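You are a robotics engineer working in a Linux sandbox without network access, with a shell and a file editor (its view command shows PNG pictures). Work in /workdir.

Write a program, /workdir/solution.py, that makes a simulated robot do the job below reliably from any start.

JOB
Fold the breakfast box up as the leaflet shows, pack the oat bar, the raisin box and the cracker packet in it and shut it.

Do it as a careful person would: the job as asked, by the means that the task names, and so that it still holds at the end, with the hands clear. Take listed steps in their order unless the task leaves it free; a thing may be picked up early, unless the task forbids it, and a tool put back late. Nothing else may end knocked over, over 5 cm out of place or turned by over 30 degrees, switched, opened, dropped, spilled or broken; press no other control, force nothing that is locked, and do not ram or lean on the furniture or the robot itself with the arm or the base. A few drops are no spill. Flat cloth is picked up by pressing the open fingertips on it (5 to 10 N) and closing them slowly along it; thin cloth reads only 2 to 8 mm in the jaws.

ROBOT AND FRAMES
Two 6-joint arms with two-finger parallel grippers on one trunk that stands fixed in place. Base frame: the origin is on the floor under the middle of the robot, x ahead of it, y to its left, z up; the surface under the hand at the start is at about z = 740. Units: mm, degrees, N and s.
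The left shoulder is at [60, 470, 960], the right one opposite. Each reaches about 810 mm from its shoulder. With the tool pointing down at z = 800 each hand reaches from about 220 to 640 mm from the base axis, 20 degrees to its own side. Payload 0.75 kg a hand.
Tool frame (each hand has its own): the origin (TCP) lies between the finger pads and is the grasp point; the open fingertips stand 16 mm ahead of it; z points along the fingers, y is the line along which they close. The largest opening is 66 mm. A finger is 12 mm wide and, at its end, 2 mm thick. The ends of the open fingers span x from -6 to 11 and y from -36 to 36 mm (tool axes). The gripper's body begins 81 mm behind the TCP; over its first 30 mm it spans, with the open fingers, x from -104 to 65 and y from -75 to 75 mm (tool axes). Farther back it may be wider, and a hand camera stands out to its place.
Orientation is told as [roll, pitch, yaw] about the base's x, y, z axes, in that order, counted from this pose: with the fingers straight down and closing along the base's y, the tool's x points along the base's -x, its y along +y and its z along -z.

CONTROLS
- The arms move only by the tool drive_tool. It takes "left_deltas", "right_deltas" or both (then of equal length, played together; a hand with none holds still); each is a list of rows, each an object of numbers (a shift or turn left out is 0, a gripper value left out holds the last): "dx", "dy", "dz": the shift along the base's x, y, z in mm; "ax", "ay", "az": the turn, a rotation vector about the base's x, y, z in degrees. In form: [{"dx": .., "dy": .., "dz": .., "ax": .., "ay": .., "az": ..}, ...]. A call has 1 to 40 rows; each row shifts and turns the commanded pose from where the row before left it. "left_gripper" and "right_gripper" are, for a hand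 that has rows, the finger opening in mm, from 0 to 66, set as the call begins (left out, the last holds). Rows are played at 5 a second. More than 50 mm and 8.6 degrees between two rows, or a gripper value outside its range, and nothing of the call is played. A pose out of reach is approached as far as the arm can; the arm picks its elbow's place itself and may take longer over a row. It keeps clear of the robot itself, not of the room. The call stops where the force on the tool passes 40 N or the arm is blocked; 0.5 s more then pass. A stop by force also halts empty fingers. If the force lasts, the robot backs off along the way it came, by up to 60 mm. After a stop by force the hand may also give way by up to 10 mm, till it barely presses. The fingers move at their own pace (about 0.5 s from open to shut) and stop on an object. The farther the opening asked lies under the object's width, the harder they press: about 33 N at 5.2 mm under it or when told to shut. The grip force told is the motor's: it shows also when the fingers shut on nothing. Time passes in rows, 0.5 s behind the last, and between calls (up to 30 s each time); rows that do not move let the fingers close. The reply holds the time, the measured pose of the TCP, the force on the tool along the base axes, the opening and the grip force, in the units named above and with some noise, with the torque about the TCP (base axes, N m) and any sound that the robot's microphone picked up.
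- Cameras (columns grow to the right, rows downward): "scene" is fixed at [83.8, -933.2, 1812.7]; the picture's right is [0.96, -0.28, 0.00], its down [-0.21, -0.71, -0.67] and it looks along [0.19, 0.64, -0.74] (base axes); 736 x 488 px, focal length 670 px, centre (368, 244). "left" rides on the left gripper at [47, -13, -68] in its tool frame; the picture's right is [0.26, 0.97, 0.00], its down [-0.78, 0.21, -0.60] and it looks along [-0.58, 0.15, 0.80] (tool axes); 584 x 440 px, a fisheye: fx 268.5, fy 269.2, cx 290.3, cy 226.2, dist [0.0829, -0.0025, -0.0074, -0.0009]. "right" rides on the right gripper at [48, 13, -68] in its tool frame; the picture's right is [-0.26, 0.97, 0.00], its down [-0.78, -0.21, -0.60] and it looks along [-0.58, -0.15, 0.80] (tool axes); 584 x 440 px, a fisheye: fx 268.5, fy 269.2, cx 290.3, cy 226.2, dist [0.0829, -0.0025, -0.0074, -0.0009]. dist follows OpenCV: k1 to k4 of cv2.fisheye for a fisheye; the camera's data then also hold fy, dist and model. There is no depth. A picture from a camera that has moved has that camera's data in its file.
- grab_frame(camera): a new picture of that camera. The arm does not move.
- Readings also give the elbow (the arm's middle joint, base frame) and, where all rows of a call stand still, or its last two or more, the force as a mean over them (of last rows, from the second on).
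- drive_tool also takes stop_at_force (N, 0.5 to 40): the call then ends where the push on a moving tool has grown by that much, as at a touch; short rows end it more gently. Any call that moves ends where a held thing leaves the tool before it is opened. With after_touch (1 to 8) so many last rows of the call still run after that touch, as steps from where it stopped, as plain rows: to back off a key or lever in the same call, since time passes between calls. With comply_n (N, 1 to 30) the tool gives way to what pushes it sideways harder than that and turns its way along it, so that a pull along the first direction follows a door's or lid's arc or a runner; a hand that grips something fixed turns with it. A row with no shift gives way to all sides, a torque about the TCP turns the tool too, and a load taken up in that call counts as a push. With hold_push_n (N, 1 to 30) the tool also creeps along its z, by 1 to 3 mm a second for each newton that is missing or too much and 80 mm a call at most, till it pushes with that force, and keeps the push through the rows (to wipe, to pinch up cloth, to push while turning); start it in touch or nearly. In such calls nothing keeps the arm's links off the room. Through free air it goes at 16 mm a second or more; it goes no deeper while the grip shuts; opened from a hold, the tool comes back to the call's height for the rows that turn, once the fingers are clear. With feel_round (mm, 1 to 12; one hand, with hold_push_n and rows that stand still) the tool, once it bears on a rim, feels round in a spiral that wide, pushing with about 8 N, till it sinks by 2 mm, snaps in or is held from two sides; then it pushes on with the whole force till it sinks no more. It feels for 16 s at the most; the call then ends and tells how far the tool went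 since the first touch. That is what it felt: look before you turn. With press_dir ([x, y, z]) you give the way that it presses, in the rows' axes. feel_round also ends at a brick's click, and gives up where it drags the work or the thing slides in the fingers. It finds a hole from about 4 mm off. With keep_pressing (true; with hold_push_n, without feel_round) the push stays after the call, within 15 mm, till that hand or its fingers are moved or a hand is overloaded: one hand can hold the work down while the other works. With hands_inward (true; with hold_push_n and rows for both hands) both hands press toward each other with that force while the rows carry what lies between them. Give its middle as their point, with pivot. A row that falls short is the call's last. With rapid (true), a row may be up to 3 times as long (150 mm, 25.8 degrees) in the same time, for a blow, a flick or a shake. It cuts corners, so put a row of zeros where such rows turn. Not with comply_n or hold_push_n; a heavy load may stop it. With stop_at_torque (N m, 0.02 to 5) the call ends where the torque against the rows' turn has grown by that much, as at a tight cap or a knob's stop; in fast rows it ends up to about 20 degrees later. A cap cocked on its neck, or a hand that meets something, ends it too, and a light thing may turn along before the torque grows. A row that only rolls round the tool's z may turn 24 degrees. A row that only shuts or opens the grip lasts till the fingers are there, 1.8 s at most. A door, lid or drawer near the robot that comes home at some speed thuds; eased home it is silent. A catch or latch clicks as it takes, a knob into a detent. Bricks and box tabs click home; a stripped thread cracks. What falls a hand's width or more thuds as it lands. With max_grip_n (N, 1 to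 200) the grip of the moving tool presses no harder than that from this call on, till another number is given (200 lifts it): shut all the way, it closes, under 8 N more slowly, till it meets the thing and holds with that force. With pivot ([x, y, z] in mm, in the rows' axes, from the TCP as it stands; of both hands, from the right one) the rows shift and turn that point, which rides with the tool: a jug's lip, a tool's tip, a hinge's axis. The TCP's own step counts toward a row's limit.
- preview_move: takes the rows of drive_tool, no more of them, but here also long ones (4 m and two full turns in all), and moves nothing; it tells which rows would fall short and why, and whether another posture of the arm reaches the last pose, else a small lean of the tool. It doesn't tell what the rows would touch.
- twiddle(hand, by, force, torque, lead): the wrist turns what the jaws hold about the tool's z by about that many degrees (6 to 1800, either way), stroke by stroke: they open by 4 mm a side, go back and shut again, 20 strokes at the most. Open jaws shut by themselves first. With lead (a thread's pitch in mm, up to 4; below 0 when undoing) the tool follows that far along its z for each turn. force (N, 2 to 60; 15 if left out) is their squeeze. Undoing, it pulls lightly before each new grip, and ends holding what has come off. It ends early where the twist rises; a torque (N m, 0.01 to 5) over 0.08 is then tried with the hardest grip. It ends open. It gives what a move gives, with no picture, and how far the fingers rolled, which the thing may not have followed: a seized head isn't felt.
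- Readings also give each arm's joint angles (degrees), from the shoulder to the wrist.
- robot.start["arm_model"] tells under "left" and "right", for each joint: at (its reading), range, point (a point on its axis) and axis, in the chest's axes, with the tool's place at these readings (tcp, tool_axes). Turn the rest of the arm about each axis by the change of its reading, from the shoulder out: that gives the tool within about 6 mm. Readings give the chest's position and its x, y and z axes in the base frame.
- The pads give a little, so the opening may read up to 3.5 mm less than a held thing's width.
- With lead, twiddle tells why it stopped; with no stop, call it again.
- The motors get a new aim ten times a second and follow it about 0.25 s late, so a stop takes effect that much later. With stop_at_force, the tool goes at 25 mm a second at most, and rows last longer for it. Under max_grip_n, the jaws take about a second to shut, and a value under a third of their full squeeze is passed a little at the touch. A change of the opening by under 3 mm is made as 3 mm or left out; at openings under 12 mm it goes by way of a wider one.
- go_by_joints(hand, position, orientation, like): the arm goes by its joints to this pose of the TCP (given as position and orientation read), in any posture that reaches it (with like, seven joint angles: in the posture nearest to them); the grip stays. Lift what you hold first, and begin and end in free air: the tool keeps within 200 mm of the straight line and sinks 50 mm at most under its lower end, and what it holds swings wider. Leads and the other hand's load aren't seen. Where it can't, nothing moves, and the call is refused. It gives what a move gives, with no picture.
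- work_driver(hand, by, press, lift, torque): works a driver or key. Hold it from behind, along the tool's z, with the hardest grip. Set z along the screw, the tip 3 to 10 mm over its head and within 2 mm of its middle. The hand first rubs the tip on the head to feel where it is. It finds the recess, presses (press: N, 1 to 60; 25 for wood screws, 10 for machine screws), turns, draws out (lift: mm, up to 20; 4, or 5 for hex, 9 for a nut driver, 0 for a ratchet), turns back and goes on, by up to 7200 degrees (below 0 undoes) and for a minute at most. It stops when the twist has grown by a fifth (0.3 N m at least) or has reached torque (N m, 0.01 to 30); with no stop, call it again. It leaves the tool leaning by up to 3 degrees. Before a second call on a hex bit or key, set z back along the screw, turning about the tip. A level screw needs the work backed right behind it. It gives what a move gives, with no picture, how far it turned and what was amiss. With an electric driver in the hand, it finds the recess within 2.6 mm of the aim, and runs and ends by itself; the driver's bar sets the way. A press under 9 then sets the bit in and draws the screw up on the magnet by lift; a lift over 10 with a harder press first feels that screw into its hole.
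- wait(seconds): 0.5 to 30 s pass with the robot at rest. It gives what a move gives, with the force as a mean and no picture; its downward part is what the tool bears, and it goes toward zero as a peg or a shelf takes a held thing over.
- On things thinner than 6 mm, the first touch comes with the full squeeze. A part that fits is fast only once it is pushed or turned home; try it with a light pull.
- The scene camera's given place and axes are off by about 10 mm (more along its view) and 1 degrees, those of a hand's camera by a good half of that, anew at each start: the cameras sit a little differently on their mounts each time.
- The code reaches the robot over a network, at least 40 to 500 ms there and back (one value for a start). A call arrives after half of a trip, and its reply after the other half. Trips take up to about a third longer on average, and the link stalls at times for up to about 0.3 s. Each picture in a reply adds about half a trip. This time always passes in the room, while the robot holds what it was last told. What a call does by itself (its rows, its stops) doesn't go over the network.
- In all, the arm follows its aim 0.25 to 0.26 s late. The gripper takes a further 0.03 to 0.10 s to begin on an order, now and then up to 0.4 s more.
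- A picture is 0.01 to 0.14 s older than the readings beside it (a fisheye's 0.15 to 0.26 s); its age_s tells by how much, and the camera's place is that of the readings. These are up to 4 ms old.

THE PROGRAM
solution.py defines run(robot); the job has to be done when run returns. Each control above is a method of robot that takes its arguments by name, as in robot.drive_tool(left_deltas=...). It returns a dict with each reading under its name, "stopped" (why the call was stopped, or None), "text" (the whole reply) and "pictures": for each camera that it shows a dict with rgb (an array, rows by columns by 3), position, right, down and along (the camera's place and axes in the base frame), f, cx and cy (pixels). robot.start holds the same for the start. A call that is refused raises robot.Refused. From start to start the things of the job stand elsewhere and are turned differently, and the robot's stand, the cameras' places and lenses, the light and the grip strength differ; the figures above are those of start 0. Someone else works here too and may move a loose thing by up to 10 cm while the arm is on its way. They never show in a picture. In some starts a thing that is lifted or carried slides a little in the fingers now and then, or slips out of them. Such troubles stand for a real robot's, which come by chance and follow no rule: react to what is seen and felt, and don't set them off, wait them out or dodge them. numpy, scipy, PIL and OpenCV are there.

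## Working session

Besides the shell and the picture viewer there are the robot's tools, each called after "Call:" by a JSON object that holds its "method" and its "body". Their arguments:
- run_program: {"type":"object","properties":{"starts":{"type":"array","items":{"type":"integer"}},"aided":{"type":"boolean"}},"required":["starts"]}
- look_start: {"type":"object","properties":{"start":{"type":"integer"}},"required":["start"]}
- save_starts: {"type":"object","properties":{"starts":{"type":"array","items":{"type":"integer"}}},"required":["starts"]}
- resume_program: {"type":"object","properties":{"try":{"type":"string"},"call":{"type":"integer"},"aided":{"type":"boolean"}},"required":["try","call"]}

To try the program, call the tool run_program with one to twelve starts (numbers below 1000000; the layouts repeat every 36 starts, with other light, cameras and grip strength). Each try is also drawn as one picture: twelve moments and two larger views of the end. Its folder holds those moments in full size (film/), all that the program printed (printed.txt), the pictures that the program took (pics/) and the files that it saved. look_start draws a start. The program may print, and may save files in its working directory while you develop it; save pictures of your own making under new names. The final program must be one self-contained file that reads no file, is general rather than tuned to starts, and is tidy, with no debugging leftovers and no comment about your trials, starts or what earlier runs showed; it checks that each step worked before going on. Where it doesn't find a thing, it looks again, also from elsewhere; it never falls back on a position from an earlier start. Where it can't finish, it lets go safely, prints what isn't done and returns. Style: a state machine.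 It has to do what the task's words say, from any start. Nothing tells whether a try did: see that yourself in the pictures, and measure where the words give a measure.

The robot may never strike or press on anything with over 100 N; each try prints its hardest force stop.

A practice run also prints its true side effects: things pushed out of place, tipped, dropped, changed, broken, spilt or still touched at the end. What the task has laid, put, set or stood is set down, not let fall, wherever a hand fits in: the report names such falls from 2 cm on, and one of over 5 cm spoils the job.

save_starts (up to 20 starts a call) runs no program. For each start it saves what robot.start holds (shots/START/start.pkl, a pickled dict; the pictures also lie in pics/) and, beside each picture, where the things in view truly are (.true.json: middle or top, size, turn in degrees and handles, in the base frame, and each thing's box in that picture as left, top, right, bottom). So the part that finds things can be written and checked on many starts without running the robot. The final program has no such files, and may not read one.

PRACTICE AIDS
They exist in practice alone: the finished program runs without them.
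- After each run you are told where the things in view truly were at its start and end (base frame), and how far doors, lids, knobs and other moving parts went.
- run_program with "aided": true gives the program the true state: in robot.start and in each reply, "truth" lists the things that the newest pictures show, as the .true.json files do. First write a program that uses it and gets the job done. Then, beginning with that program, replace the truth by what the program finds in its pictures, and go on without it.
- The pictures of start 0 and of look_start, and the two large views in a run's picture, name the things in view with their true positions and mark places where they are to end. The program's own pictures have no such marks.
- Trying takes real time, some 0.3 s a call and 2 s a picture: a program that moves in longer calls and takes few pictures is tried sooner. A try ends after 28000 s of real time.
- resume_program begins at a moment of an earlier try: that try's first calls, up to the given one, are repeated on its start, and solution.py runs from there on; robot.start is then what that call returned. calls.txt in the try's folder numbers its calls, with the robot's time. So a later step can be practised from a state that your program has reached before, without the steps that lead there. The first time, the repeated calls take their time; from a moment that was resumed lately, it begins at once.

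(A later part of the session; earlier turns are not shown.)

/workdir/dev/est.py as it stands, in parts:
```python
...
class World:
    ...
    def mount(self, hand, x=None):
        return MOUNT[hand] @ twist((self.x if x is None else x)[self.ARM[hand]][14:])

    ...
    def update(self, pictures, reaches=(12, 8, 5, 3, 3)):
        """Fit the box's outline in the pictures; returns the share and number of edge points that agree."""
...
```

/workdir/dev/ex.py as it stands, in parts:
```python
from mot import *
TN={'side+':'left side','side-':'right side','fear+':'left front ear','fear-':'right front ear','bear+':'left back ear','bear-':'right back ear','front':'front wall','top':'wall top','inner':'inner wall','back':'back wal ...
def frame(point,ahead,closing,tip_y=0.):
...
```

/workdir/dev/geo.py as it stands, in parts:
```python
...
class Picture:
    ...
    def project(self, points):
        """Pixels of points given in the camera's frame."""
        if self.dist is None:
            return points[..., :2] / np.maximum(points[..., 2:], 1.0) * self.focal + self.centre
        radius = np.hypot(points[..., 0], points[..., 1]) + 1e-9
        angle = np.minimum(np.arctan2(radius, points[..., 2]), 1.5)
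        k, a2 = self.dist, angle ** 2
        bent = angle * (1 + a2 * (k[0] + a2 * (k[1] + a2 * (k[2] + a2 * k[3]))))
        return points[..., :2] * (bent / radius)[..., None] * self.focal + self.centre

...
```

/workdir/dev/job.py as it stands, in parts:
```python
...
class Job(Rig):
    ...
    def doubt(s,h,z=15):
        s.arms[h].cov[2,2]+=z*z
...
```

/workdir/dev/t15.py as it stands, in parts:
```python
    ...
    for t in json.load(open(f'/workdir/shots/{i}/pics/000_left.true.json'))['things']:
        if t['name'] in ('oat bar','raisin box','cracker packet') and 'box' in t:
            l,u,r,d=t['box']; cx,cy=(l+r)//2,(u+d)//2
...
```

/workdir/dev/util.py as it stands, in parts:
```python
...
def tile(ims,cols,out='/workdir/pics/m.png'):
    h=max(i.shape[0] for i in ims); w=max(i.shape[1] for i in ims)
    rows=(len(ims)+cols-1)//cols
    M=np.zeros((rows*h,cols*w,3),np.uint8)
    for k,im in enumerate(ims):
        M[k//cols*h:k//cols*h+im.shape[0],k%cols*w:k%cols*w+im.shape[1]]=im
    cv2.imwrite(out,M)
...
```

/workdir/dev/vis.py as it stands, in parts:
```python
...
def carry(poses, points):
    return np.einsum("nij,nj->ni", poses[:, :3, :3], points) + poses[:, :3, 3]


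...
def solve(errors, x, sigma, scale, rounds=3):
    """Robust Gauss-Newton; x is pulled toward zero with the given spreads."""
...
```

View /workdir/pics/m.png

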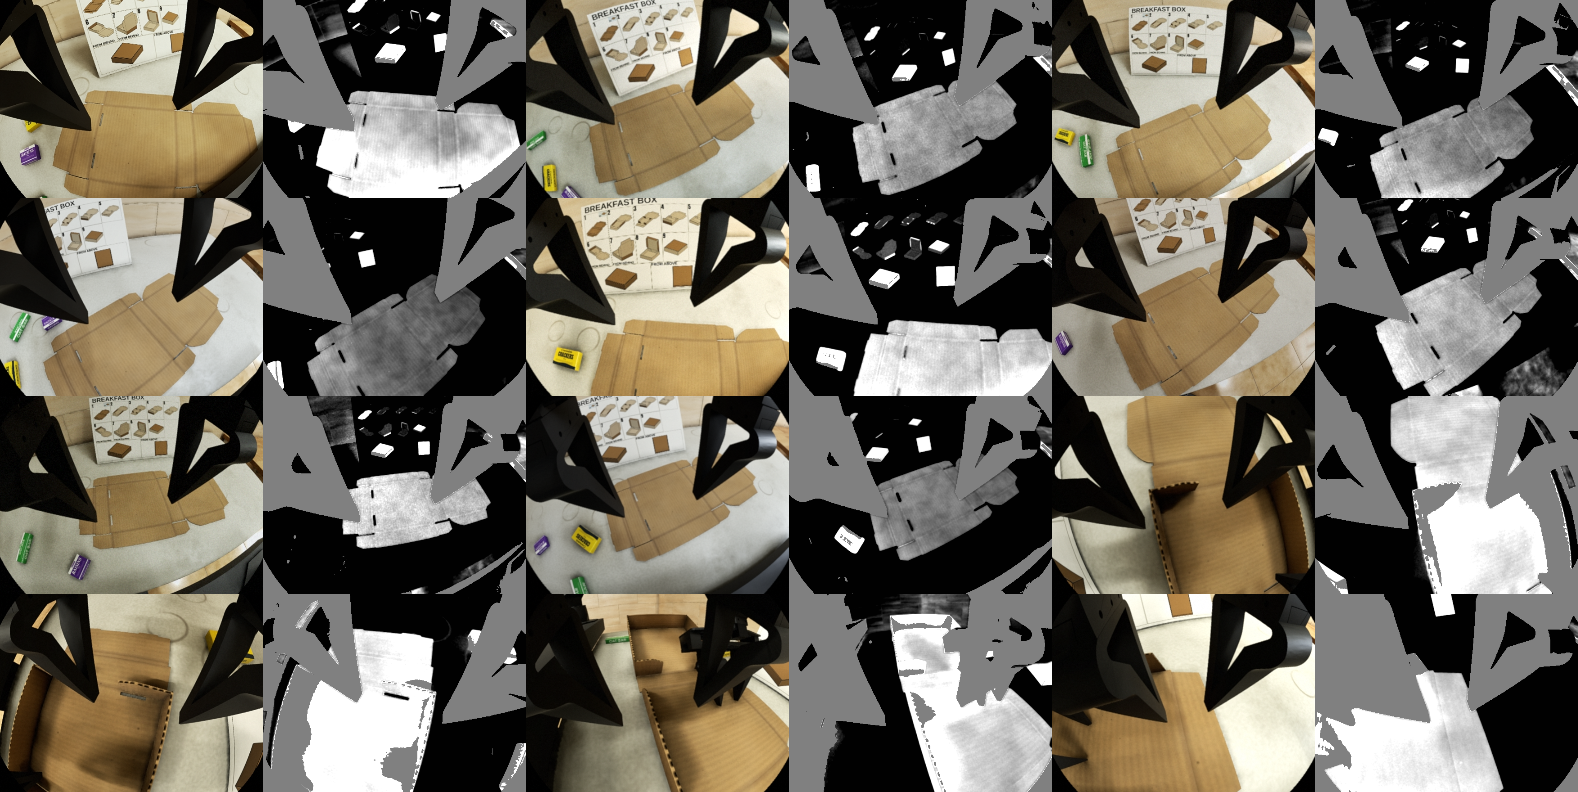

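```bash
mkdir -p /workdir/dev/parts; cd /workdir/dev/parts; cat > 1_geo.py <<'E'
"""Folds the breakfast box as its leaflet shows, packs the three packets and shuts the lid.

The hand cameras fit a model of the box to their pictures. One estimate holds the box's place, its
crease angles and the errors of both arms. The job is a state machine: each state looks at the
estimate, acts if its step is not yet done, and has the result measured before it hands on.
Units are mm, degrees and N.
"""
from collections import Counter, namedtuple

import cv2
import numpy as np
from scipy.spatial.transform import Rotation

TABLE = 740.0
CARD = 3.0
X, Y, Z = np.eye(3)
HANDS = ("left", "right")
OTHER = {"left": "right", "right": "left"}


class Setback(Exception):
    """A move did not go as planned: the hands withdraw and the state begins again."""


class GiveUp(Exception):
    """A step has failed too often."""


# ---------------------------------------------------------------- geometry

def sin(degrees):
    return np.sin(np.radians(degrees))


def cos(degrees):
    return np.cos(np.radians(degrees))


def bearing(vector):
    return np.degrees(np.arctan2(vector[1], vector[0]))


def wrap(degrees, period=360.0):
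    return (degrees + period / 2) % period - period / 2


def unit(vector):
    return np.asarray(vector, float) / np.linalg.norm(vector)


def expm(vector):
    """Rotation matrix of a rotation vector."""
    return cv2.Rodrigues(np.radians(np.asarray(vector, float)))[0]


def logm(matrix):
    """Rotation vector of a rotation matrix."""
    return Rotation.from_matrix(matrix).as_rotvec(degrees=True)


def rot(axis, degrees):
    return expm(np.asarray(axis, float) * degrees)


def pose(rotation=np.eye(3), position=(0, 0, 0)):
    matrix = np.eye(4)
    matrix[:3, :3] = rotation
    matrix[:3, 3] = position
    return matrix


def inverse(matrix):
    return pose(matrix[:3, :3].T, -matrix[:3, :3].T @ matrix[:3, 3])


def apply(matrix, points):
    return np.asarray(points, float) @ matrix[:3, :3].T + matrix[:3, 3]


def twist(six):
    """Pose of a shift and a rotation vector."""
    return pose(expm(six[3:]), six[:3])


def turn_about(point, axis, degrees):
    rotation = rot(axis, degrees)
    return pose(rotation, np.asarray(point, float) - rotation @ point)


def raised(matrix, height):
    return pose(position=height * Z) @ matrix


def on_table(x, y, yaw):
    return pose(rot(Z, yaw), (x, y, TABLE))


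def gap(a, b):
    """Shift and rotation vector that lead from one pose to another."""
    return np.r_[b[:3, 3] - a[:3, 3], logm(b[:3, :3] @ a[:3, :3].T)]


def between(a, b, step, turn):
    """Poses on the straight way from a to b, without a."""
    way = gap(a, b)
    count = max(1, int(np.ceil(max(np.linalg.norm(way[:3]) / step, np.linalg.norm(way[3:]) / turn))))
    return [pose(expm(way[3:] * share) @ a[:3, :3], a[:3, 3] + way[:3] * share)
            for share in np.arange(1, count + 1) / count]


def rectangle(place, length, width):
    corners = [(x * length / 2, y * width / 2, 0) for x, y in ((-1, -1), (1, -1), (1, 1), (-1, 1))]
    return apply(on_table(*place), corners)[:, :2]


def hull(points):
    return cv2.convexHull(np.asarray(points, np.float32))[:, 0]


def overlap(a, b):
    """Whether the convex hulls of two sets of flat points meet."""
    return cv2.intersectConvexConvex(hull(a), hull(b))[0] > 1.0


def climb(score, start, steps, halvings):
    """Pattern search for the highest score; returns the place and its score."""
    best, steps = np.array(start, float), np.array(steps, float)
    highest = score(best)
    for _ in range(halvings + 1):
        for _ in range(25):
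            before = highest
            for move in np.vstack([np.diag(steps), -np.diag(steps)]):
                value = score(best + move)
                if value > highest:
                    best, highest = best + move, value
            if highest == before:
                break
        steps /= 2
    return best, highest


# ---------------------------------------------------------------- the arms

UPPER_ARM = np.array([60.0, 0.0, 300.0])
FOREARM = 300.0
WRIST_TO_TOOL = 199.8
SIDE = {"left": -1.0, "right": 1.0}
JOINT_RANGE = np.array([[-175, 175], [-104, 70], [2, 178], [-175, 175], [-105, 126], [-175, 175]], float)
USUAL_JOINTS = np.array([45.0, 30.0, 85.0, 0.0, 60.0, 0.0])
STIFFNESS = np.array([200, 290, 230, 60, 100, 60]) * 1000 * np.radians(1) ** 2
TOOL_DOWN = np.diag([-1.0, 1.0, -1.0])
TIP = np.array([3.3, 0.0, 16.8])
OPEN = 66.0


def shoulder(hand):
    return np.array([60.0, -470.0 * SIDE[hand], 960.0])


def arm_frames(hand, q):
    """Points and axes of the six joints, and the tool's pose."""
    s = SIDE[hand]
    r0 = rot(Z, s * q[0])
    r1 = r0 @ rot(Y, q[1])
    elbow = shoulder(hand) + r1 @ UPPER_ARM
    r2 = r1 @ rot(Y, q[2])
    wrist = elbow + r2[:, 2] * FOREARM
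    r3 = r2 @ rot(Z, s * q[3])
    r4 = r3 @ rot(Y, q[4])
    r5 = r4 @ rot(Z, s * q[5])
    points = np.array([shoulder(hand), shoulder(hand), elbow, wrist, wrist, wrist])
    axes = np.array([s * Z, r0[:, 1], r1[:, 1], s * r2[:, 2], r3[:, 1], s * r4[:, 2]])
    return points, axes, pose(r5, wrist + r5[:, 2] * WRIST_TO_TOOL)


def forward(hand, q):
    return arm_frames(hand, q)[2]


def joints_for(hand, tool, near):
    """Joint angles, nearest to the given ones, for a tool pose; None out of reach."""
    s = SIDE[hand]
    wrist = tool[:3, 3] - WRIST_TO_TOOL * tool[:3, 2] - shoulder(hand)
    out, upper = np.hypot(wrist[0], wrist[1]), np.linalg.norm(UPPER_ARM)
    span = np.hypot(out, wrist[2])
    if span > upper + FOREARM - 0.5:
        return None
    bend = np.degrees(np.arccos((span ** 2 - upper ** 2 - FOREARM ** 2) / (2 * upper * FOREARM)))
    lift = np.degrees(np.arccos((span ** 2 + upper ** 2 - FOREARM ** 2) / (2 * upper * span)))
    offset = bearing(UPPER_ARM[::-2])
    q0, q1, q2 = bearing(wrist), bearing((wrist[2], out)) - lift - offset, bend + offset
    rest = (rot(Z, q0) @ rot(Y, q1 + q2)).T @ tool[:3, :3]
    q3, q4, q5 = bearing(rest[:, 2]), np.degrees(np.arccos(np.clip(rest[2, 2], -1, 1))), bearing(rest[2] * (-1, 1, 0))
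    options = [np.array([s * q0, q1, q2, s * q3, q4, s * q5]),
               np.array([s * q0, q1, q2, s * q3 + 180, -q4, s * q5 + 180])]
    for q in options:
        q[3:] = near[3:] + wrap(q[3:] - near[3:])
    return min(options, key=lambda q: np.abs(q - near).sum())


def joint_margin(q):
    return -99.0 if q is None else float(min((q - JOINT_RANGE[:, 0]).min(), (JOINT_RANGE[:, 1] - q).min()))


def weight_torques(hand, q):
    """Rough torques of gravity at shoulder and elbow, about 1 in a usual posture."""
    points, axes, tool = arm_frames(hand, q)
    masses = ((points[1] + points[2]) / 2, (points[2] + points[3]) / 2, points[3] + 90 * tool[:3, 2])
    levers = [sum(axes[j] @ np.cross(m - points[j], -Z) for m in masses[j - 1:]) for j in (1, 2)]
    return np.array([0, levers[0] / 900, levers[1] / 400, 0, 0, 0])


def frame(point, ahead, closing, finger=0.0):
    """Tool pose that points ahead and closes near the given line, its tip (at tool y = finger) on the point."""
    z = unit(ahead)
    y = unit(np.asarray(closing, float) - np.dot(closing, z) * z)
    rotation = np.column_stack([np.cross(y, z), y, z])
    return pose(rotation, np.asarray(point, float) - rotation @ (TIP + finger * Y))


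def slanted(point, lean, closing, finger=0.0):
    """Tool pose whose fingers point down and, by the lean, toward +y."""
    return frame(point, (0, sin(lean), -cos(lean)), closing, finger)


def facing(x, y, height, heading, lean, aside=0.0):
    """Tool pose over the table whose camera looks toward the heading."""
    return on_table(x, y, heading) @ frame(height * Z, (sin(lean), sin(aside), -cos(lean)), Y)


def seated(tool, width, height):
    """The pose moved up or down till the lowest corner of the fingertips is at this height."""
    corners = [(x, y, TIP[2]) for x in (-2, 8.5) for y in (-width / 2 - 2, width / 2 + 2)]
    return raised(tool, TABLE + height - apply(tool, corners)[:, 2].min())


E
cat > 2_box.py <<'E'
# ---------------------------------------------------------------- the box
# Box frame: the origin lies under the middle of the floor, y points to the front wall, z up.
# "Near" parts lie at -x, toward the robot.

Panel = namedtuple("Panel", "parent point axis outline")


def box_panels():
    """Each panel with a point and the axis of its crease, and its outline in the flat blank."""
    def mirrored(half):
        return half + [(-x, y) for x, y in reversed(half)]

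    panels = {
        "floor": Panel(None, (0, 0), X, mirrored([(96.5, -101.6), (96.5, 101.6)])),
        "front": Panel("floor", (0, 101.6), X, mirrored([(96.5, 101.6), (96.5, 149.7)])),
        "top": Panel("front", (0, 149.7), X, mirrored([(93.5, 149.7), (93.5, 156.2)])),
        "inner": Panel("top", (0, 156.2), X, mirrored([(93, 156.2), (91.5, 201.5), (70, 201.5), (69, 203.8),
                                                       (37, 203.8), (36, 201.5)])),
        "back": Panel("floor", (0, -101.6), -X, mirrored([(95, -149.7), (95, -101.6)])),
        "lid": Panel("back", (0, -149.7), -X, mirrored([(91.7, -343.2), (91.7, -149.7)])),
        "tuck": Panel("lid", (0, -343.2), -X, mirrored([(74.5, -383), (86, -343.2)])),
    }
    side = [(96.5, -98.2), (144.8, -98.2), (144.8, 98.2), (96.5, 98.2)]
    front_ear = [(99, 98.2), (143.3, 98.2), (143.3, 136), (133, 156.4), (99, 156.4)]
    back_ear = [(99, -155.5), (133, -155.5), (143.3, -133), (143.3, -98.2), (99, -98.2)]
    wing = [(91.7, -337), (131.3, -322.5), (131.3, -201), (120, -180), (106, -163.5), (91.7, -157.5)]
    for end, s in ENDS.items():
        for name, parent, point, axis, outline in (("side", "floor", (s * 96.5, 0), -s * Y, side),
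                                                   ("front ear", end + " side", (0, 98.2), X, front_ear),
                                                   ("back ear", end + " side", (0, -98.2), -X, back_ear),
                                                   ("wing", "lid", (s * 91.7, 0), -s * Y, wing)):
            panels[f"{end} {name}"] = Panel(parent, point, axis, [(s * x, y) for x, y in outline][::s])
    return panels


def half_planes(outline):
    corners = hull(outline).astype(float)
    along = np.roll(corners, -1, 0) - corners
    normals = np.stack([along[:, 1], -along[:, 0]], 1) / np.linalg.norm(along, axis=1)[:, None]
    return np.column_stack([normals, (normals * corners).sum(1)])


def sides_of(name):
    corners = np.array(PANELS[name].outline, float)
    return zip(corners, np.roll(corners, -1, 0))


def outline_points(spacing=25.0):
    """Each panel's outline as a chain of points: their panel's index and their place in the blank."""
    rows = np.array([(index, *point, CARD / 2) for index, name in enumerate(NAMES) for a, b in sides_of(name)
                     for point in np.linspace(a, b, int(np.linalg.norm(b - a) / spacing) + 1, endpoint=False)])
    return rows[:, 0].astype(int), rows[:, 1:]


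def rim_points(spacing=7.0):
    """Points along the panels' edges: their panel's index, their place in the blank and the outward direction."""
    rows = []
    for index, name in enumerate(NAMES):
        for a, b in sides_of(name):
            length = np.linalg.norm(b - a)
            along, count = (b - a) / length, int((length - 3) / spacing + 0.5)
            for k in range(count):
                rows.append([index, *(a + along * (1.5 + (length - 3) * (k + 0.5) / count)), 0, along[1], -along[0], 0])
    rows = np.array(rows)
    return rows[:, 0].astype(int), rows[:, 1:4], rows[:, 4:]


ENDS = {"near": -1, "far": 1}
PANELS = box_panels()
NAMES = list(PANELS)
CREASES = NAMES[1:]
BORDERS = [half_planes(panel.outline) for panel in PANELS.values()]
OUTLINE_PANEL, OUTLINE_POINT = outline_points()
OUTLINE_STARTS = np.flatnonzero(np.diff(OUTLINE_PANEL)) + 1
RIM_PANEL, RIM_POINT, RIM_OUT = rim_points()


def panel_poses(angles):
    """Pose of each panel, from the flat blank to the box frame, in the order of NAMES."""
    poses = [np.eye(4)]
    for name in CREASES:
        panel = PANELS[name]
        fold = turn_about(np.r_[panel.point, CARD / 2], panel.axis, angles.get(name, 0.0))
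        poses.append(poses[NAMES.index(panel.parent)] @ fold)
    return np.array(poses)


def carry(poses, points):
    return np.einsum("nij,nj->ni", poses[:, :3, :3], points) + poses[:, :3, 3]


def box_outline(angles):
    return carry(panel_poses(angles)[OUTLINE_PANEL], OUTLINE_POINT)


def crease_frame(name, station):
    """Frame on a crease of the flat blank: x toward the flap's free edge, z up."""
    panel = PANELS[name]
    out = np.cross(Z, panel.axis)
    return pose(np.column_stack([out, np.cross(Z, out), Z]), np.r_[panel.point, 0] + station * abs(panel.axis))


def first_hit(poses, eye, targets):
    """Where rays from the eye first meet card, as a share of the way to their targets."""
    share = np.full(len(targets), np.inf)
    for panel, border in zip(poses, BORDERS):
        start, ends = apply(inverse(panel), eye), apply(inverse(panel), targets)
        for face in (0.0, CARD):
            rise = ends[:, 2] - start[2]
            s = (face - start[2]) / np.where(abs(rise) < 1e-9, 1e-9, rise)
            flat = start[:2] + s[:, None] * (ends[:, :2] - start[:2])
            hit = (s > 0) & (s < share) & (flat @ border[:, :2].T < border[:, 2]).all(1)
            share[hit] = s[hit]
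    return share


E
cat > 3_vis.py <<'E'
# ---------------------------------------------------------------- pictures

class Picture:
    """A hand camera's picture, with its lens, its colours and the arm's joint readings."""

    def __init__(self, data, hand, joints):
        self.hand, self.joints = hand, joints
        self.focal = np.array([data["f"], data.get("fy", data["f"])], float)
        self.centre = np.array([data["cx"], data["cy"]], float)
        self.dist = data["dist"]
        smooth = cv2.GaussianBlur(np.asarray(data["rgb"], np.float32), (0, 0), 0.8)
        self.size = np.array(smooth.shape[1::-1])
        self.light = smooth.mean(2)
        self.dark = 0.27 * np.percentile(self.light, 90)
        self.red, self.yellow = np.moveaxis(np.log((smooth[..., :2] + 4) / (smooth[..., 1:] + 4)), 2, 0)
        brown = self.red + self.yellow
        plain = brown[(self.light > 2 * self.dark) & (abs(self.red) < 0.4) & (self.yellow > -0.25)]
        self.brown = brown - np.median(plain[plain < np.percentile(plain, 4) + 0.2])
        coloured = np.any([packet.colour(self.red, self.yellow) for packet in PACKETS.values()], 0)
        self.hidden = (self.light < self.dark) & (self.brown < 0.55) | (self.light < 9)
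        self.hidden |= cv2.dilate(coloured.astype(np.uint8), np.ones((5, 5))) > 0
        card = np.clip((self.brown - 0.28) / 0.12, -1, 1) * ~self.hidden
        self.card = cv2.resize(card.astype(np.float32), None, fx=0.5, fy=0.5, interpolation=cv2.INTER_AREA)

    def bend(self, angle):
        k, square = self.dist, angle ** 2
        return 1 + square * (k[0] + square * (k[1] + square * (k[2] + square * k[3])))

    def project(self, points):
        """Pixels of points given in the camera's frame."""
        radius = np.hypot(points[..., 0], points[..., 1]) + 1e-9
        angle = np.minimum(np.arctan2(radius, points[..., 2]), 1.5)
        return points[..., :2] * (angle * self.bend(angle) / radius)[..., None] * self.focal + self.centre

    def rays(self, pixels):
        """Unit rays through pixels, in the camera's frame."""
        flat = (np.asarray(pixels, float) - self.centre) / self.focal
        angle = bent = np.linalg.norm(flat, axis=-1) + 1e-9
        for _ in range(8):
            angle = bent / self.bend(angle)
        return np.concatenate([flat * (np.sin(angle) / bent)[..., None], np.cos(angle)[..., None]], -1)


def sample(image, pixels, outside=0.0):
    pixels = pixels.astype(np.float32)
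    return cv2.remap(image.astype(np.float32), pixels[..., 0], pixels[..., 1], cv2.INTER_LINEAR,
                     borderMode=cv2.BORDER_CONSTANT, borderValue=outside)


def covered(evidence, outlines):
    """Sum of the evidence that lies under any of the outlines."""
    canvas = np.zeros(evidence.shape, np.uint8)
    for outline in outlines:
        cv2.fillPoly(canvas, [np.round(outline * 16).astype(np.int32)], 1, shift=4)
    return cv2.mean(evidence, canvas)[0] * cv2.countNonZero(canvas)


def card_covered(picture, points):
    """How well the box's outline, given in the camera's frame, covers the card in the picture."""
    return covered(picture.card, np.split(picture.project(points) / 2 - 0.25, OUTLINE_STARTS))


def silhouette(picture, camera, angles):
    """Rim points that a camera in the box frame sees against the table: panel, point, pixel, outward normal."""
    poses = panel_poses(angles)
    each, eye, to_camera = poses[RIM_PANEL], camera[:3, 3], inverse(camera)
    out, face = np.einsum("nij,nj->ni", each[:, :3, :3], RIM_OUT), each[:, :3, 2]
    to_eye = eye - carry(each, RIM_POINT + Z * CARD / 2)
    distance = np.linalg.norm(to_eye, axis=1)
    upper = ((to_eye * face).sum(1) > 0) != ((to_eye * out).sum(1) > 0)
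    points = RIM_POINT + np.outer(upper, Z * CARD)
    place = carry(each, points)
    pixels = picture.project(apply(to_camera, place))
    along = picture.project(apply(to_camera, place + np.cross(face, out))) - pixels
    normals = np.stack([along[:, 1], -along[:, 0]], 1) / (np.linalg.norm(along, axis=1)[:, None] + 1e-9)
    within = picture.project(apply(to_camera, carry(each, RIM_POINT - 3 * RIM_OUT + Z * CARD / 2)))
    normals *= np.sign(((pixels - within) * normals).sum(1))[:, None]
    keep = (pixels > 6).all(1) & (pixels < picture.size - 6).all(1) & (apply(to_camera, place)[:, 2] > 20)
    keep &= first_hit(poses, eye, place) > 1 - 4.0 / distance
    for offset in (5.0, 2.0):
        keep &= np.isinf(first_hit(poses, eye, eye + picture.rays(pixels + offset * normals) @ camera[:3, :3].T))
    return RIM_PANEL[keep], points[keep], pixels[keep], normals[keep]


def find_edges(picture, camera, angles, reach, panels):
    """Match the silhouette of these panels in the picture: panel, point, found pixel, normal."""
    seen = silhouette(picture, camera, angles)
    wanted = np.isin(seen[0], [NAMES.index(name) for name in panels])
    panel, points, pixels, normals = (part[wanted] for part in seen)
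    if not len(panel):
        return panel, points, pixels, normals
    steps = np.arange(-reach - 4, reach + 4.01, 0.5)
    line = pixels[:, None] + steps[None, :, None] * normals[:, None]
    clear = cv2.dilate(sample(picture.hidden, line, 1.0), np.ones((1, 17))) < 0.5
    kernel = np.array([[1, 1, 1, 1, 1, 0.5, 0, -0.5, -1, -1, -1, -1, -1]], np.float32) / 5.5
    fall = cv2.filter2D(sample(np.minimum(picture.brown, 0.7), line), -1, kernel)
    rise = -cv2.filter2D(np.log(sample(picture.light, line) + 4), -1, kernel)
    score = np.where(clear & (fall > 0.08), fall + 0.3 * np.clip(rise, -0.2, 0.8), 0)
    score[:, :8] = score[:, -8:] = 0
    best = np.argmax(score * (1 - 0.4 * (steps / (reach + 4)) ** 2), 1).clip(1, len(steps) - 2)
    before, peak, after = (score[np.arange(len(best)), best + k] for k in (-1, 0, 1))
    good = (peak > 0.15) & (before > 0) & (after > 0)
    shift = steps[best] + 0.5 * np.clip(0.5 * (before - after) / np.minimum(before - 2 * peak + after, -1e-4), -1, 1)
    return panel[good], points[good], (pixels + shift[:, None] * normals)[good], normals[good]


def edge_errors(picture, camera, angles, edges):
    panel, points, pixels, normals = edges
    seen = picture.project(apply(inverse(camera), carry(panel_poses(angles)[panel], points)))
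    return ((seen - pixels) * normals).sum(1)


# ---------------------------------------------------------------- the packets
# A packet's colour is a test on log(red / green) and log(green / blue); its berth lies in the box frame.

Packet = namedtuple("Packet", "length width height berth colour")
PACKETS = {
    "oat bar": Packet(105, 36, 20, (0, -52, 0), lambda red, yellow: (red < -0.3) & (yellow > 0.15)),
    "cracker packet": Packet(85, 50, 20, (-31, 30, 90),
                             lambda red, yellow: (yellow - 2.6 * red > 0.45) & (yellow > 0.65) & (red > -0.1)),
    "raisin box": Packet(62, 42, 19, (38, 25, 90), lambda red, yellow: (yellow < -0.3) & (red > 0.1)),
}
PLAIN_BAND = 0.21


def coloured_corners(packet, eye):
    """Corners of the packet's coloured faces, as an eye in the packet's frame sees them."""
    half = np.array([packet.length, packet.width]) / 2
    corners = [(x, y, packet.height) for x in (-half[0], half[0])
               for y in (-half[1], half[1] - PLAIN_BAND * packet.width)]
    for axis in (0, 1):
        if abs(eye[axis]) > half[axis] + 0.1 * eye[2]:
            for along in (-1, 1):
                foot = half * np.roll((np.sign(eye[axis]), along), axis)
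                corners += [(*foot, 0), (*foot, (1 - PLAIN_BAND) * packet.height)]
    return np.array(corners)


def find_packet(picture, camera, packet):
    """The packet's place on the table and how well it fits there (1 at best), or None."""
    mask = (packet.colour(picture.red, picture.yellow) & (picture.light > 12)).astype(np.uint8)
    mask = cv2.morphologyEx(cv2.morphologyEx(mask, cv2.MORPH_OPEN, np.ones((2, 2))), cv2.MORPH_CLOSE, np.ones((7, 7)))
    found = []
    for contour in cv2.findContours(mask, cv2.RETR_EXTERNAL, cv2.CHAIN_APPROX_SIMPLE)[0]:
        blob = hull(contour[:, 0])
        rays = picture.rays(blob) @ camera[:3, :3].T
        if len(blob) < 4 or cv2.contourArea(blob) < 100 or rays[:, 2].max() > -0.3:
            continue
        flat = camera[:2, 3] + rays[:, :2] * ((TABLE + packet.height / 2 - camera[2, 3]) / rays[:, 2:])
        middle, sides, yaw = cv2.minAreaRect(flat.astype(np.float32))
        if not 0.4 < sides[0] * sides[1] / (packet.length * packet.width) < 2.6:
            continue
        filled = cv2.fillConvexPoly(np.zeros(mask.shape, np.uint8), blob.astype(np.int32), 1)
        evidence = np.where(filled, 1, np.where(picture.light < 0.5 * picture.dark, -0.2, -1)).astype(np.float32)

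        def score(place):
            seen_from = inverse(on_table(*place)) @ camera
            corners = coloured_corners(packet, seen_from[:3, 3])
            chords = np.concatenate([corners + share * (corners[:, None] - corners) for share in (0.25, 0.5)])
            return covered(evidence, [hull(picture.project(apply(inverse(seen_from), chords.reshape(-1, 3))))])

        for turn in (0, 90, 180, 270):
            place, value = climb(score, (*middle, yaw + turn), (4, 4, 6), 3)
            found.append((place, value / filled.sum()))
    return max(found, key=lambda entry: entry[1], default=None)


E
cat > 4_est.py <<'E'
# ---------------------------------------------------------------- the estimate

MOUNT = {hand: pose(Rotation.from_matrix([[-0.257 * s, -0.776, -0.577],
                                          [0.966, -0.206 * s, -0.153 * s],
                                          [0.0, -0.597, 0.802]]).as_matrix(), (47.3, 11.8 * s, -68.3))
         for hand, s in SIDE.items()}


class World:
    """Gaussian estimate of the arms' errors, the box's place and its crease angles."""

    # For each arm: its base, its joints' zeros, their sag under gravity and its camera's mount.
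    ARM_SPREAD = [4, 4, 4, 0.4, 0.4, 0.4] + [1.5, 1, 1, 4, 3, 3] + [0.4, 0.4] + [5, 5, 5, 0.7, 0.7, 0.7]
    PICTURE_SPREAD = [0.5, 0.5, 0.5, 0.12, 0.12, 0.12]
    ARM = {"left": slice(0, 20), "right": slice(20, 40)}
    BOX, ANGLES = slice(40, 43), slice(43, 43 + len(CREASES))

    def __init__(self):
        spread = self.ARM_SPREAD * 2 + [100, 100, 20] + [0.05] * len(CREASES)
        self.x = np.zeros(len(spread))
        self.cov = np.diag(np.square(spread, dtype=float))

    def place(self):
        return self.x[self.BOX].copy()

    def box(self, x=None):
        return on_table(*(self.x if x is None else x)[self.BOX])

    def angles(self, x=None):
        return dict(zip(CREASES, (self.x if x is None else x)[self.ANGLES]))

    def index(self, crease):
        return self.ANGLES.start + CREASES.index(crease)

    def arm_error(self, hand, q, x):
        error = x[self.ARM[hand]]
        base = pose(position=shoulder(hand)) @ twist(error[:6]) @ pose(position=-shoulder(hand))
        return base, error[6:12] + np.r_[0, error[12:14], 0, 0, 0] * weight_torques(hand, q)

    def tool(self, hand, q, x=None):
        """True pose of the tool at these joint readings."""
        base, offsets = self.arm_error(hand, q, self.x if x is None else x)
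        return base @ forward(hand, q + offsets)

    def readings_for(self, hand, tool, near):
        """Joint readings at which the tool truly has this pose; None out of reach."""
        base, offsets = self.arm_error(hand, near, self.x)
        q = joints_for(hand, inverse(base) @ tool, near + offsets)
        return None if q is None else q - self.arm_error(hand, q, self.x)[1]

    def camera(self, picture, x=None):
        x = self.x if x is None else x
        return self.tool(picture.hand, picture.joints, x) @ MOUNT[picture.hand] @ twist(x[self.ARM[picture.hand]][14:])

    def loosen(self, shift, turn):
        self.cov[self.BOX, self.BOX] += np.diag(np.square([shift, shift, turn]))

    def set_crease(self, name, angle, spread):
        i = self.index(name)
        self.x[i] = angle
        self.cov[i, :] = self.cov[:, i] = 0
        self.cov[i, i] = spread ** 2

    def coverage(self, pictures):
        """A function that tells how well the box, at a place and with an outline, covers the card seen."""
        views = [(picture, inverse(self.camera(picture))) for picture in pictures]
        return lambda place, outline: sum(card_covered(picture, apply(to_camera @ on_table(*place), outline))
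                                          for picture, to_camera in views)

    def search(self, pictures, middle, span):
        """The best place for the box within a span (x, y, yaw) round the middle."""
        coverage, outline = self.coverage(pictures), box_outline(self.angles())
        grid = middle + span * np.mgrid[-1:1:5j, -1:1:7j, -1:1:5j].reshape(3, -1).T
        starts = sorted(grid, key=lambda place: -coverage(place, outline))[:4]
        fits = [climb(lambda place: coverage(place, outline), start, (24, 24, 6), 3) for start in starts]
        return max(fits, key=lambda fit: fit[1])[0]

    def sketch(self, pictures, doubts):
        """Rough place of the box; each crease in doubt (expected, least, most) is set to its best angle."""
        coverage, place, angles = self.coverage(pictures), self.place(), self.angles()
        angles.update({name: doubt[0] for name, doubt in doubts.items()})
        for _ in range(2 if doubts else 1):
            outline = box_outline(angles)
            place = climb(lambda at: coverage(at, outline) - 0.1 * np.abs(at - self.place()) @ (4, 4, 12),
                          place, (12, 12, 4), 3)[0]
            for name, (expected, least, most) in doubts.items():
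                angles[name] = max(np.arange(least, most + 1.0, 3.0), key=lambda angle: coverage(
                    place, box_outline({**angles, name: angle})) - 0.2 * abs(angle - expected))
        for name in doubts:
            self.set_crease(name, angles[name], 6.0)
        return place

    def edge_slopes(self, pictures, k, x, reach, panels):
        """Errors of the edges matched in picture k, and their slopes along the unknowns."""
        picture, own = pictures[k], slice(len(self.x) + 6 * k, len(self.x) + 6 * k + 6)

        def view(values):
            return inverse(self.box(values)) @ self.camera(picture, values) @ twist(values[own])

        camera, angles, small = view(x), self.angles(x), 0.01
        edges = find_edges(picture, camera, angles, reach, panels)
        errors = edge_errors(picture, camera, angles, edges)
        by_camera = np.column_stack([edge_errors(picture, camera @ twist(small * axis), angles, edges) - errors
                                     for axis in np.eye(6)]) / small
        slopes = np.zeros((len(errors), len(x)))
        for i in np.r_[self.ARM[picture.hand], self.BOX, own]:
            change = inverse(camera) @ view(x + small * np.eye(len(x))[i])
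            slopes[:, i] = by_camera @ np.r_[change[:3, 3], logm(change[:3, :3])] / small
        for name in CREASES:
            if self.cov[self.index(name), self.index(name)] > 0.01:
                turned = {**angles, name: angles[name] + small}
                slopes[:, self.index(name)] = (edge_errors(picture, camera, turned, edges) - errors) / small
        return errors, slopes

    def refine(self, pictures, place, panels=NAMES, reaches=(12, 8, 5, 3, 3)):
        """Fit the box's edges, beginning at a place. The fit is kept, and True returned, if enough edges agree."""
        count, wobble = len(self.x), np.tile(self.PICTURE_SPREAD, len(pictures))
        prior = np.diag(np.r_[np.zeros(count), wobble ** -2.0])
        prior[:count, :count] = np.linalg.inv(self.cov)
        mean = np.r_[self.x, 0 * wobble]
        x = mean.copy()
        x[self.BOX] = place
        for reach in reaches:
            errors, slopes = map(np.concatenate, zip(*[self.edge_slopes(pictures, k, x, reach, panels)
                                                       for k in range(len(pictures))]))
            step, scale = np.zeros(len(x)), reach / 4
            for _ in range(6):
                weight = 1 / (1 + ((errors + slopes @ step) / scale) ** 2) / max(scale, 1.2) ** 2
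                normal = slopes.T @ (slopes * weight[:, None]) + prior
                step = -np.linalg.solve(normal, slopes.T @ (weight * errors) + prior @ (x - mean))
            x = x + step
        agreeing = (np.abs(errors + slopes @ step) < 1.2).sum()
        self.fit = (agreeing, len(errors))
        if agreeing < max(20, 0.6 * len(errors)):
            return False
        self.x, self.cov = x[:count], np.linalg.inv(normal)[:count, :count]
        return True

    def observe(self, pictures, doubts=None, panels=NAMES):
        """Bring the estimate in line with new pictures; False if the box is not made out in them."""
        place = self.sketch(pictures, doubts or {})
        moved = np.abs(place - self.place()) / (1, 1, 0.25)
        if moved.max() > 12:
            self.loosen(moved.max(), moved.max() / 4)
        return self.refine(pictures, place, panels)


E
```

```text
(no output)
```

```bash
cd /workdir/dev/parts; cat > 5_rig.py <<'E'
# ---------------------------------------------------------------- moving the arms

ROW_KEYS = ("dx", "dy", "dz", "ax", "ay", "az")
NO_PUSH = np.zeros(3)


def told_pose(reply, hand):
    rotation = Rotation.from_euler("xyz", reply[hand + "_orientation"], degrees=True).as_matrix()
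    return pose(rotation @ TOOL_DOWN, reply[hand + "_position"])


def row(step):
    return dict(zip(ROW_KEYS, map(float, step)))


class Arm:
    """Keeps one arm's command, and learns how far sag and friction leave the arm behind it."""

    def __init__(self, hand, reply):
        self.hand = hand
        self.read(reply)
        self.command, self.aim = told_pose(reply, hand), self.q
        self.slip, self.push = np.zeros(6), NO_PUSH
        # The lag has a fixed part, the sag of shoulder and elbow, and the friction of each joint.
        self.lag = np.r_[np.zeros(6), -0.8, -0.5, 0.08, 0.8, 0.55, 0.2, 0.25, 0.2]
        self.cov = np.diag(np.square([3, 3, 4, 0.7, 0.7, 0.7, 0.4, 0.4, 0.05, 0.25, 0.2, 0.08, 0.08, 0.08]))
        terms = self.terms(self.q)
        self.lag[:6] = -np.linalg.solve(terms[:, :6], terms @ self.lag)

    def read(self, reply):
        told = np.delete(reply[self.hand + "_joint angles"], 2)
        q = joints_for(self.hand, told_pose(reply, self.hand), told)
        self.q = q if q is not None and abs(q - told).max() < 0.6 else told
        self.width = reply[self.hand + "_width"]
        self.force = np.array(reply[self.hand + "_wrist_force"])

    def jacobian(self, q):
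        points, axes, tool = arm_frames(self.hand, q)
        return np.hstack([np.radians(np.cross(axes, tool[:3, 3] - points)), axes]).T, tool

    def terms(self, q):
        jacobian, tool = self.jacobian(q)
        fixed = np.eye(6)
        fixed[3:, 3:] = tool[:3, :3]
        return np.hstack([fixed, (jacobian * weight_torques(self.hand, q))[:, 1:3], jacobian * self.slip])

    def command_for(self, q, push):
        """The command under which the arm comes to these joint readings and pushes with this force."""
        self.slip, self.aim = np.clip(self.slip + (q - self.aim) / 0.2, -1, 1), q
        jacobian, tool = self.jacobian(q)
        lead = self.terms(q) @ self.lag + jacobian @ (jacobian[:3].T @ push / STIFFNESS)
        return pose(expm(lead[3:]) @ tool[:3, :3], tool[:3, 3] + lead[:3])

    def learn(self):
        """Correct the lag by where the arm has come to rest in free air."""
        terms, (jacobian, tool) = self.terms(self.q), self.jacobian(self.q)
        miss = gap(tool, self.command) - terms @ self.lag
        if np.linalg.norm(miss[:3]) > 7:
            self.cov[:6, :6] += np.diag(miss ** 2)
        play = np.diag(np.square(0.06 + 0.35 * self.lag[8:] * (2 - abs(self.slip))))
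        noise = jacobian @ play @ jacobian.T + np.diag([0.3] * 3 + [0.01] * 3)
        gain = self.cov @ terms.T @ np.linalg.inv(terms @ self.cov @ terms.T + noise)
        self.lag = self.lag + gain @ miss
        self.cov = self.cov - gain @ terms @ self.cov + np.diag([0.05] * 3 + [0.002] * 3 + [0] * 8)

    def restart(self):
        """Take up the command anew, after the robot has set it to where the arm is."""
        self.aim, self.slip = self.q, np.zeros(6)
        self.command = self.command_for(self.q, -self.force)
        self.cov[:6, :6] += np.diag([9] * 3 + [0.3] * 3)


class Rig:
    """Moves the hands to true poses; most arguments are dicts by hand."""

    def __init__(self, robot):
        self.robot, self.reply, self.world = robot, robot.start, World()
        self.arms = {hand: Arm(hand, robot.start) for hand in HANDS}
        self.goal = {hand: self.at(hand) for hand in HANDS}

    def at(self, hand):
        return self.world.tool(hand, self.arms[hand].q)

    def picture(self, hand):
        return Picture(self.robot.grab_frame(camera=hand)["pictures"][hand], hand, self.arms[hand].q)

    def joints(self, hand, tool):
        """Joint readings for a pose, in the usual posture; None out of reach."""
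        q = self.world.readings_for(hand, tool, USUAL_JOINTS)
        if q is not None and q[4] < 0:
            q = q * (1, 1, 1, 1, -1, 1) + (0, 0, 0, 180, 0, 180)
        return None if q is None else np.r_[q[:3], wrap(q[3:])]

    def margin(self, hand, tools):
        return min(joint_margin(self.joints(hand, tool)) for tool in tools)

    def clear_of_robot(self, hand, tools):
        """Whether the robot itself finds the hand's way through these poses in reach."""
        poses = [told_pose(self.reply, hand)] + [forward(hand, self.joints(hand, tool)) for tool in tools]
        rows = [row(gap(a, b)) for a, b in zip(poses, poses[1:])]
        return "fall short" not in self.robot.preview_move(**{hand + "_deltas": rows})["text"]

    def drive(self, **arguments):
        """One call of the robot; returns why it was stopped, if it was."""
        self.reply = self.robot.drive_tool(**arguments)
        for arm in self.arms.values():
            arm.read(self.reply)
            if self.reply["stopped"]:
                arm.restart()
        return self.reply["stopped"]

    def rows_for(self, paths, rest, push):
        """Rows that lead the hands along their paths together, while their pushes change to the given ones."""
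        count, joints = max(map(len, paths.values())), {}
        for hand, path in paths.items():
            joints[hand] = [self.arms[hand].aim]
            for tool in path + path[-1:] * (count + rest - len(path)):
                joints[hand].append(self.world.readings_for(hand, tool, joints[hand][-1]))
                if joint_margin(joints[hand][-1]) < 0:
                    raise Setback(f"the {hand} hand cannot reach its goal")
        rows = {hand: [] for hand in paths}
        for k in range(1, count + rest + 1):
            steps = {}
            for hand in paths:
                arm = self.arms[hand]
                force = arm.push + (push.get(hand, arm.push) - arm.push) * min(1, k / count)
                command = arm.command_for(joints[hand][k], force)
                steps[hand], arm.command = gap(arm.command, command), command
            parts = 1 + int(max(max(np.linalg.norm(step[:3]) / 49.5, np.linalg.norm(step[3:]) / 8.5)
                                for step in steps.values()))
            for hand in paths:
                rows[hand] += [row(steps[hand] / parts)] * parts
        for hand in paths:
            self.arms[hand].push = push.get(hand, self.arms[hand].push)
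        return rows

    def play(self, paths, grip, rest, push, options):
        rows = self.rows_for(paths, rest, push)
        openings = {hand + "_gripper": float(np.clip(width, 0, OPEN)) for hand, width in grip.items()}
        for first in range(0, max(map(len, rows.values())), 40):
            deltas = {hand + "_deltas": rows[hand][first:first + 40] for hand in rows}
            if self.drive(**deltas, **openings, **options):
                break
        return self.reply["stopped"]

    def go(self, goals, grip=None, push=None, rest=0, step=40.0, turn=7.0, **options):
        """Move straight through a pose or a list of poses. Card that slips from the jaws does not end the move."""
        paths = {}
        for hand, tools in goals.items():
            tools = [self.goal[hand]] + (tools if isinstance(tools, list) else [tools])
            paths[hand] = [tool for a, b in zip(tools, tools[1:]) for tool in between(a, b, step, turn)]
        for _ in range(3):
            stopped = self.play(paths, grip or {}, rest, push or {}, options)
            if not stopped:
                self.goal.update({hand: path[-1] for hand, path in paths.items()})
                return
            if "left the tool" not in stopped:
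                break
            for hand in HANDS:
                path = paths.get(hand, [self.goal[hand]])
                paths[hand] = path[np.argmin([np.linalg.norm(gap(self.at(hand), tool)) for tool in path]):]
        raise Setback(stopped)

    def glide(self, goals, **options):
        """Move through free air, and see to it that the hands arrive."""
        self.go(goals, rest=1, **options)
        for _ in range(3):
            misses = {hand: np.linalg.norm(gap(self.at(hand), self.goal[hand])[:3]) for hand in goals}
            for hand, miss in misses.items():
                if miss > 30:
                    self.arms[hand].restart()
                    raise Setback(f"the {hand} hand fell short")
                self.arms[hand].learn()
            if max(misses.values()) < 6:
                return
            self.go({hand: self.goal[hand] for hand in goals}, rest=1)
        raise Setback("a hand is held off its goal")

    def route(self, hand, tool, height):
        """Poses that lead up to a height, across by way of the joints, and down to the goal."""
        up, over = (raised(end, max(0, TABLE + height - apply(end, TIP)[2])) for end in (self.goal[hand], tool))
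        first, last = self.joints(hand, up), self.joints(hand, over)
        if first is None or last is None:
            raise Setback(f"the {hand} hand cannot reach its goal")
        count = int(max(abs(last - first).max() / 6, np.linalg.norm(gap(up, over)[:3]) / 40)) + 1
        across = []
        for share in np.arange(1, count) / count:
            tool_here = self.world.tool(hand, first + (last - first) * share)
            level = (1 - share) * apply(up, TIP)[2] + share * apply(over, TIP)[2]
            across.append(raised(tool_here, level - apply(tool_here, TIP)[2]))
        return [up] + across + [over, tool]

    def travel(self, goals, height, **options):
        self.glide({hand: self.route(hand, tool, height) for hand, tool in goals.items()},
                   push=dict.fromkeys(goals, NO_PUSH), step=45, turn=8, **options)

    def jaws(self, hand, width, force=200):
        """Set the opening, and wait till the fingers are there or press with the force."""
        stopped = self.drive(**{hand + "_deltas": [{"dx": 0.0}], hand + "_gripper": float(width)}, max_grip_n=force)
        if stopped and "left the tool" not in stopped:
            raise Setback(stopped)

    def press(self, hand, force):
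        """Trim the downward push till the hand feels this force."""
        arm = self.arms[hand]
        for _ in range(2):
            if abs(force - arm.force[2]) > 3.5:
                self.go({hand: self.goal[hand]}, push={hand: arm.push - Z * np.clip(force - arm.force[2], -8, 12)})

    def insist(self, hand, most=22):
        """Raise the push till the hand is at its goal."""
        arm = self.arms[hand]
        for _ in range(2):
            miss = gap(self.at(hand), self.goal[hand])[:3]
            if np.linalg.norm(miss) > 3:
                jacobian = arm.jacobian(arm.q)[0][:3]
                force = arm.push + 0.8 * np.linalg.solve((jacobian / STIFFNESS) @ jacobian.T + 0.25 * np.eye(3), miss)
                self.go({hand: self.goal[hand]}, push={hand: force * min(1, most / np.linalg.norm(force))})

    def drag(self, tool_at, start, end, force):
        """Press on something flat and take it along; tool_at(place, height) gives the hands' poses."""
        start, way = np.array(start, float), np.subtract(end, start)
        pressing = dict(hold_push_n=force, press_dir=[0, 0, -1])
        self.glide(tool_at(start, 8), step=10)
        self.go(tool_at(start, 3), rest=3, **pressing)
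        first, last = tool_at(start, 3), tool_at(start + way, 3)
        count = int(max(np.linalg.norm(way[:2]) / 8, abs(way[2]) / 2)) + 1
        stages = [tool_at(start + way * share, 3) for share in np.arange(1, count + 1) / count]
        self.go({hand: [stage[hand] for stage in stages] for hand in first},
                push={hand: 0.5 * force * unit(gap(first[hand], last[hand])[:3] + 1e-6) for hand in first}, **pressing)
        self.go(tool_at(start + way, 45), push=dict.fromkeys(first, NO_PUSH), rest=1)
        for hand in first:
            self.arms[hand].cov[2, 2] += 15 ** 2
            self.arms[hand].learn()


E
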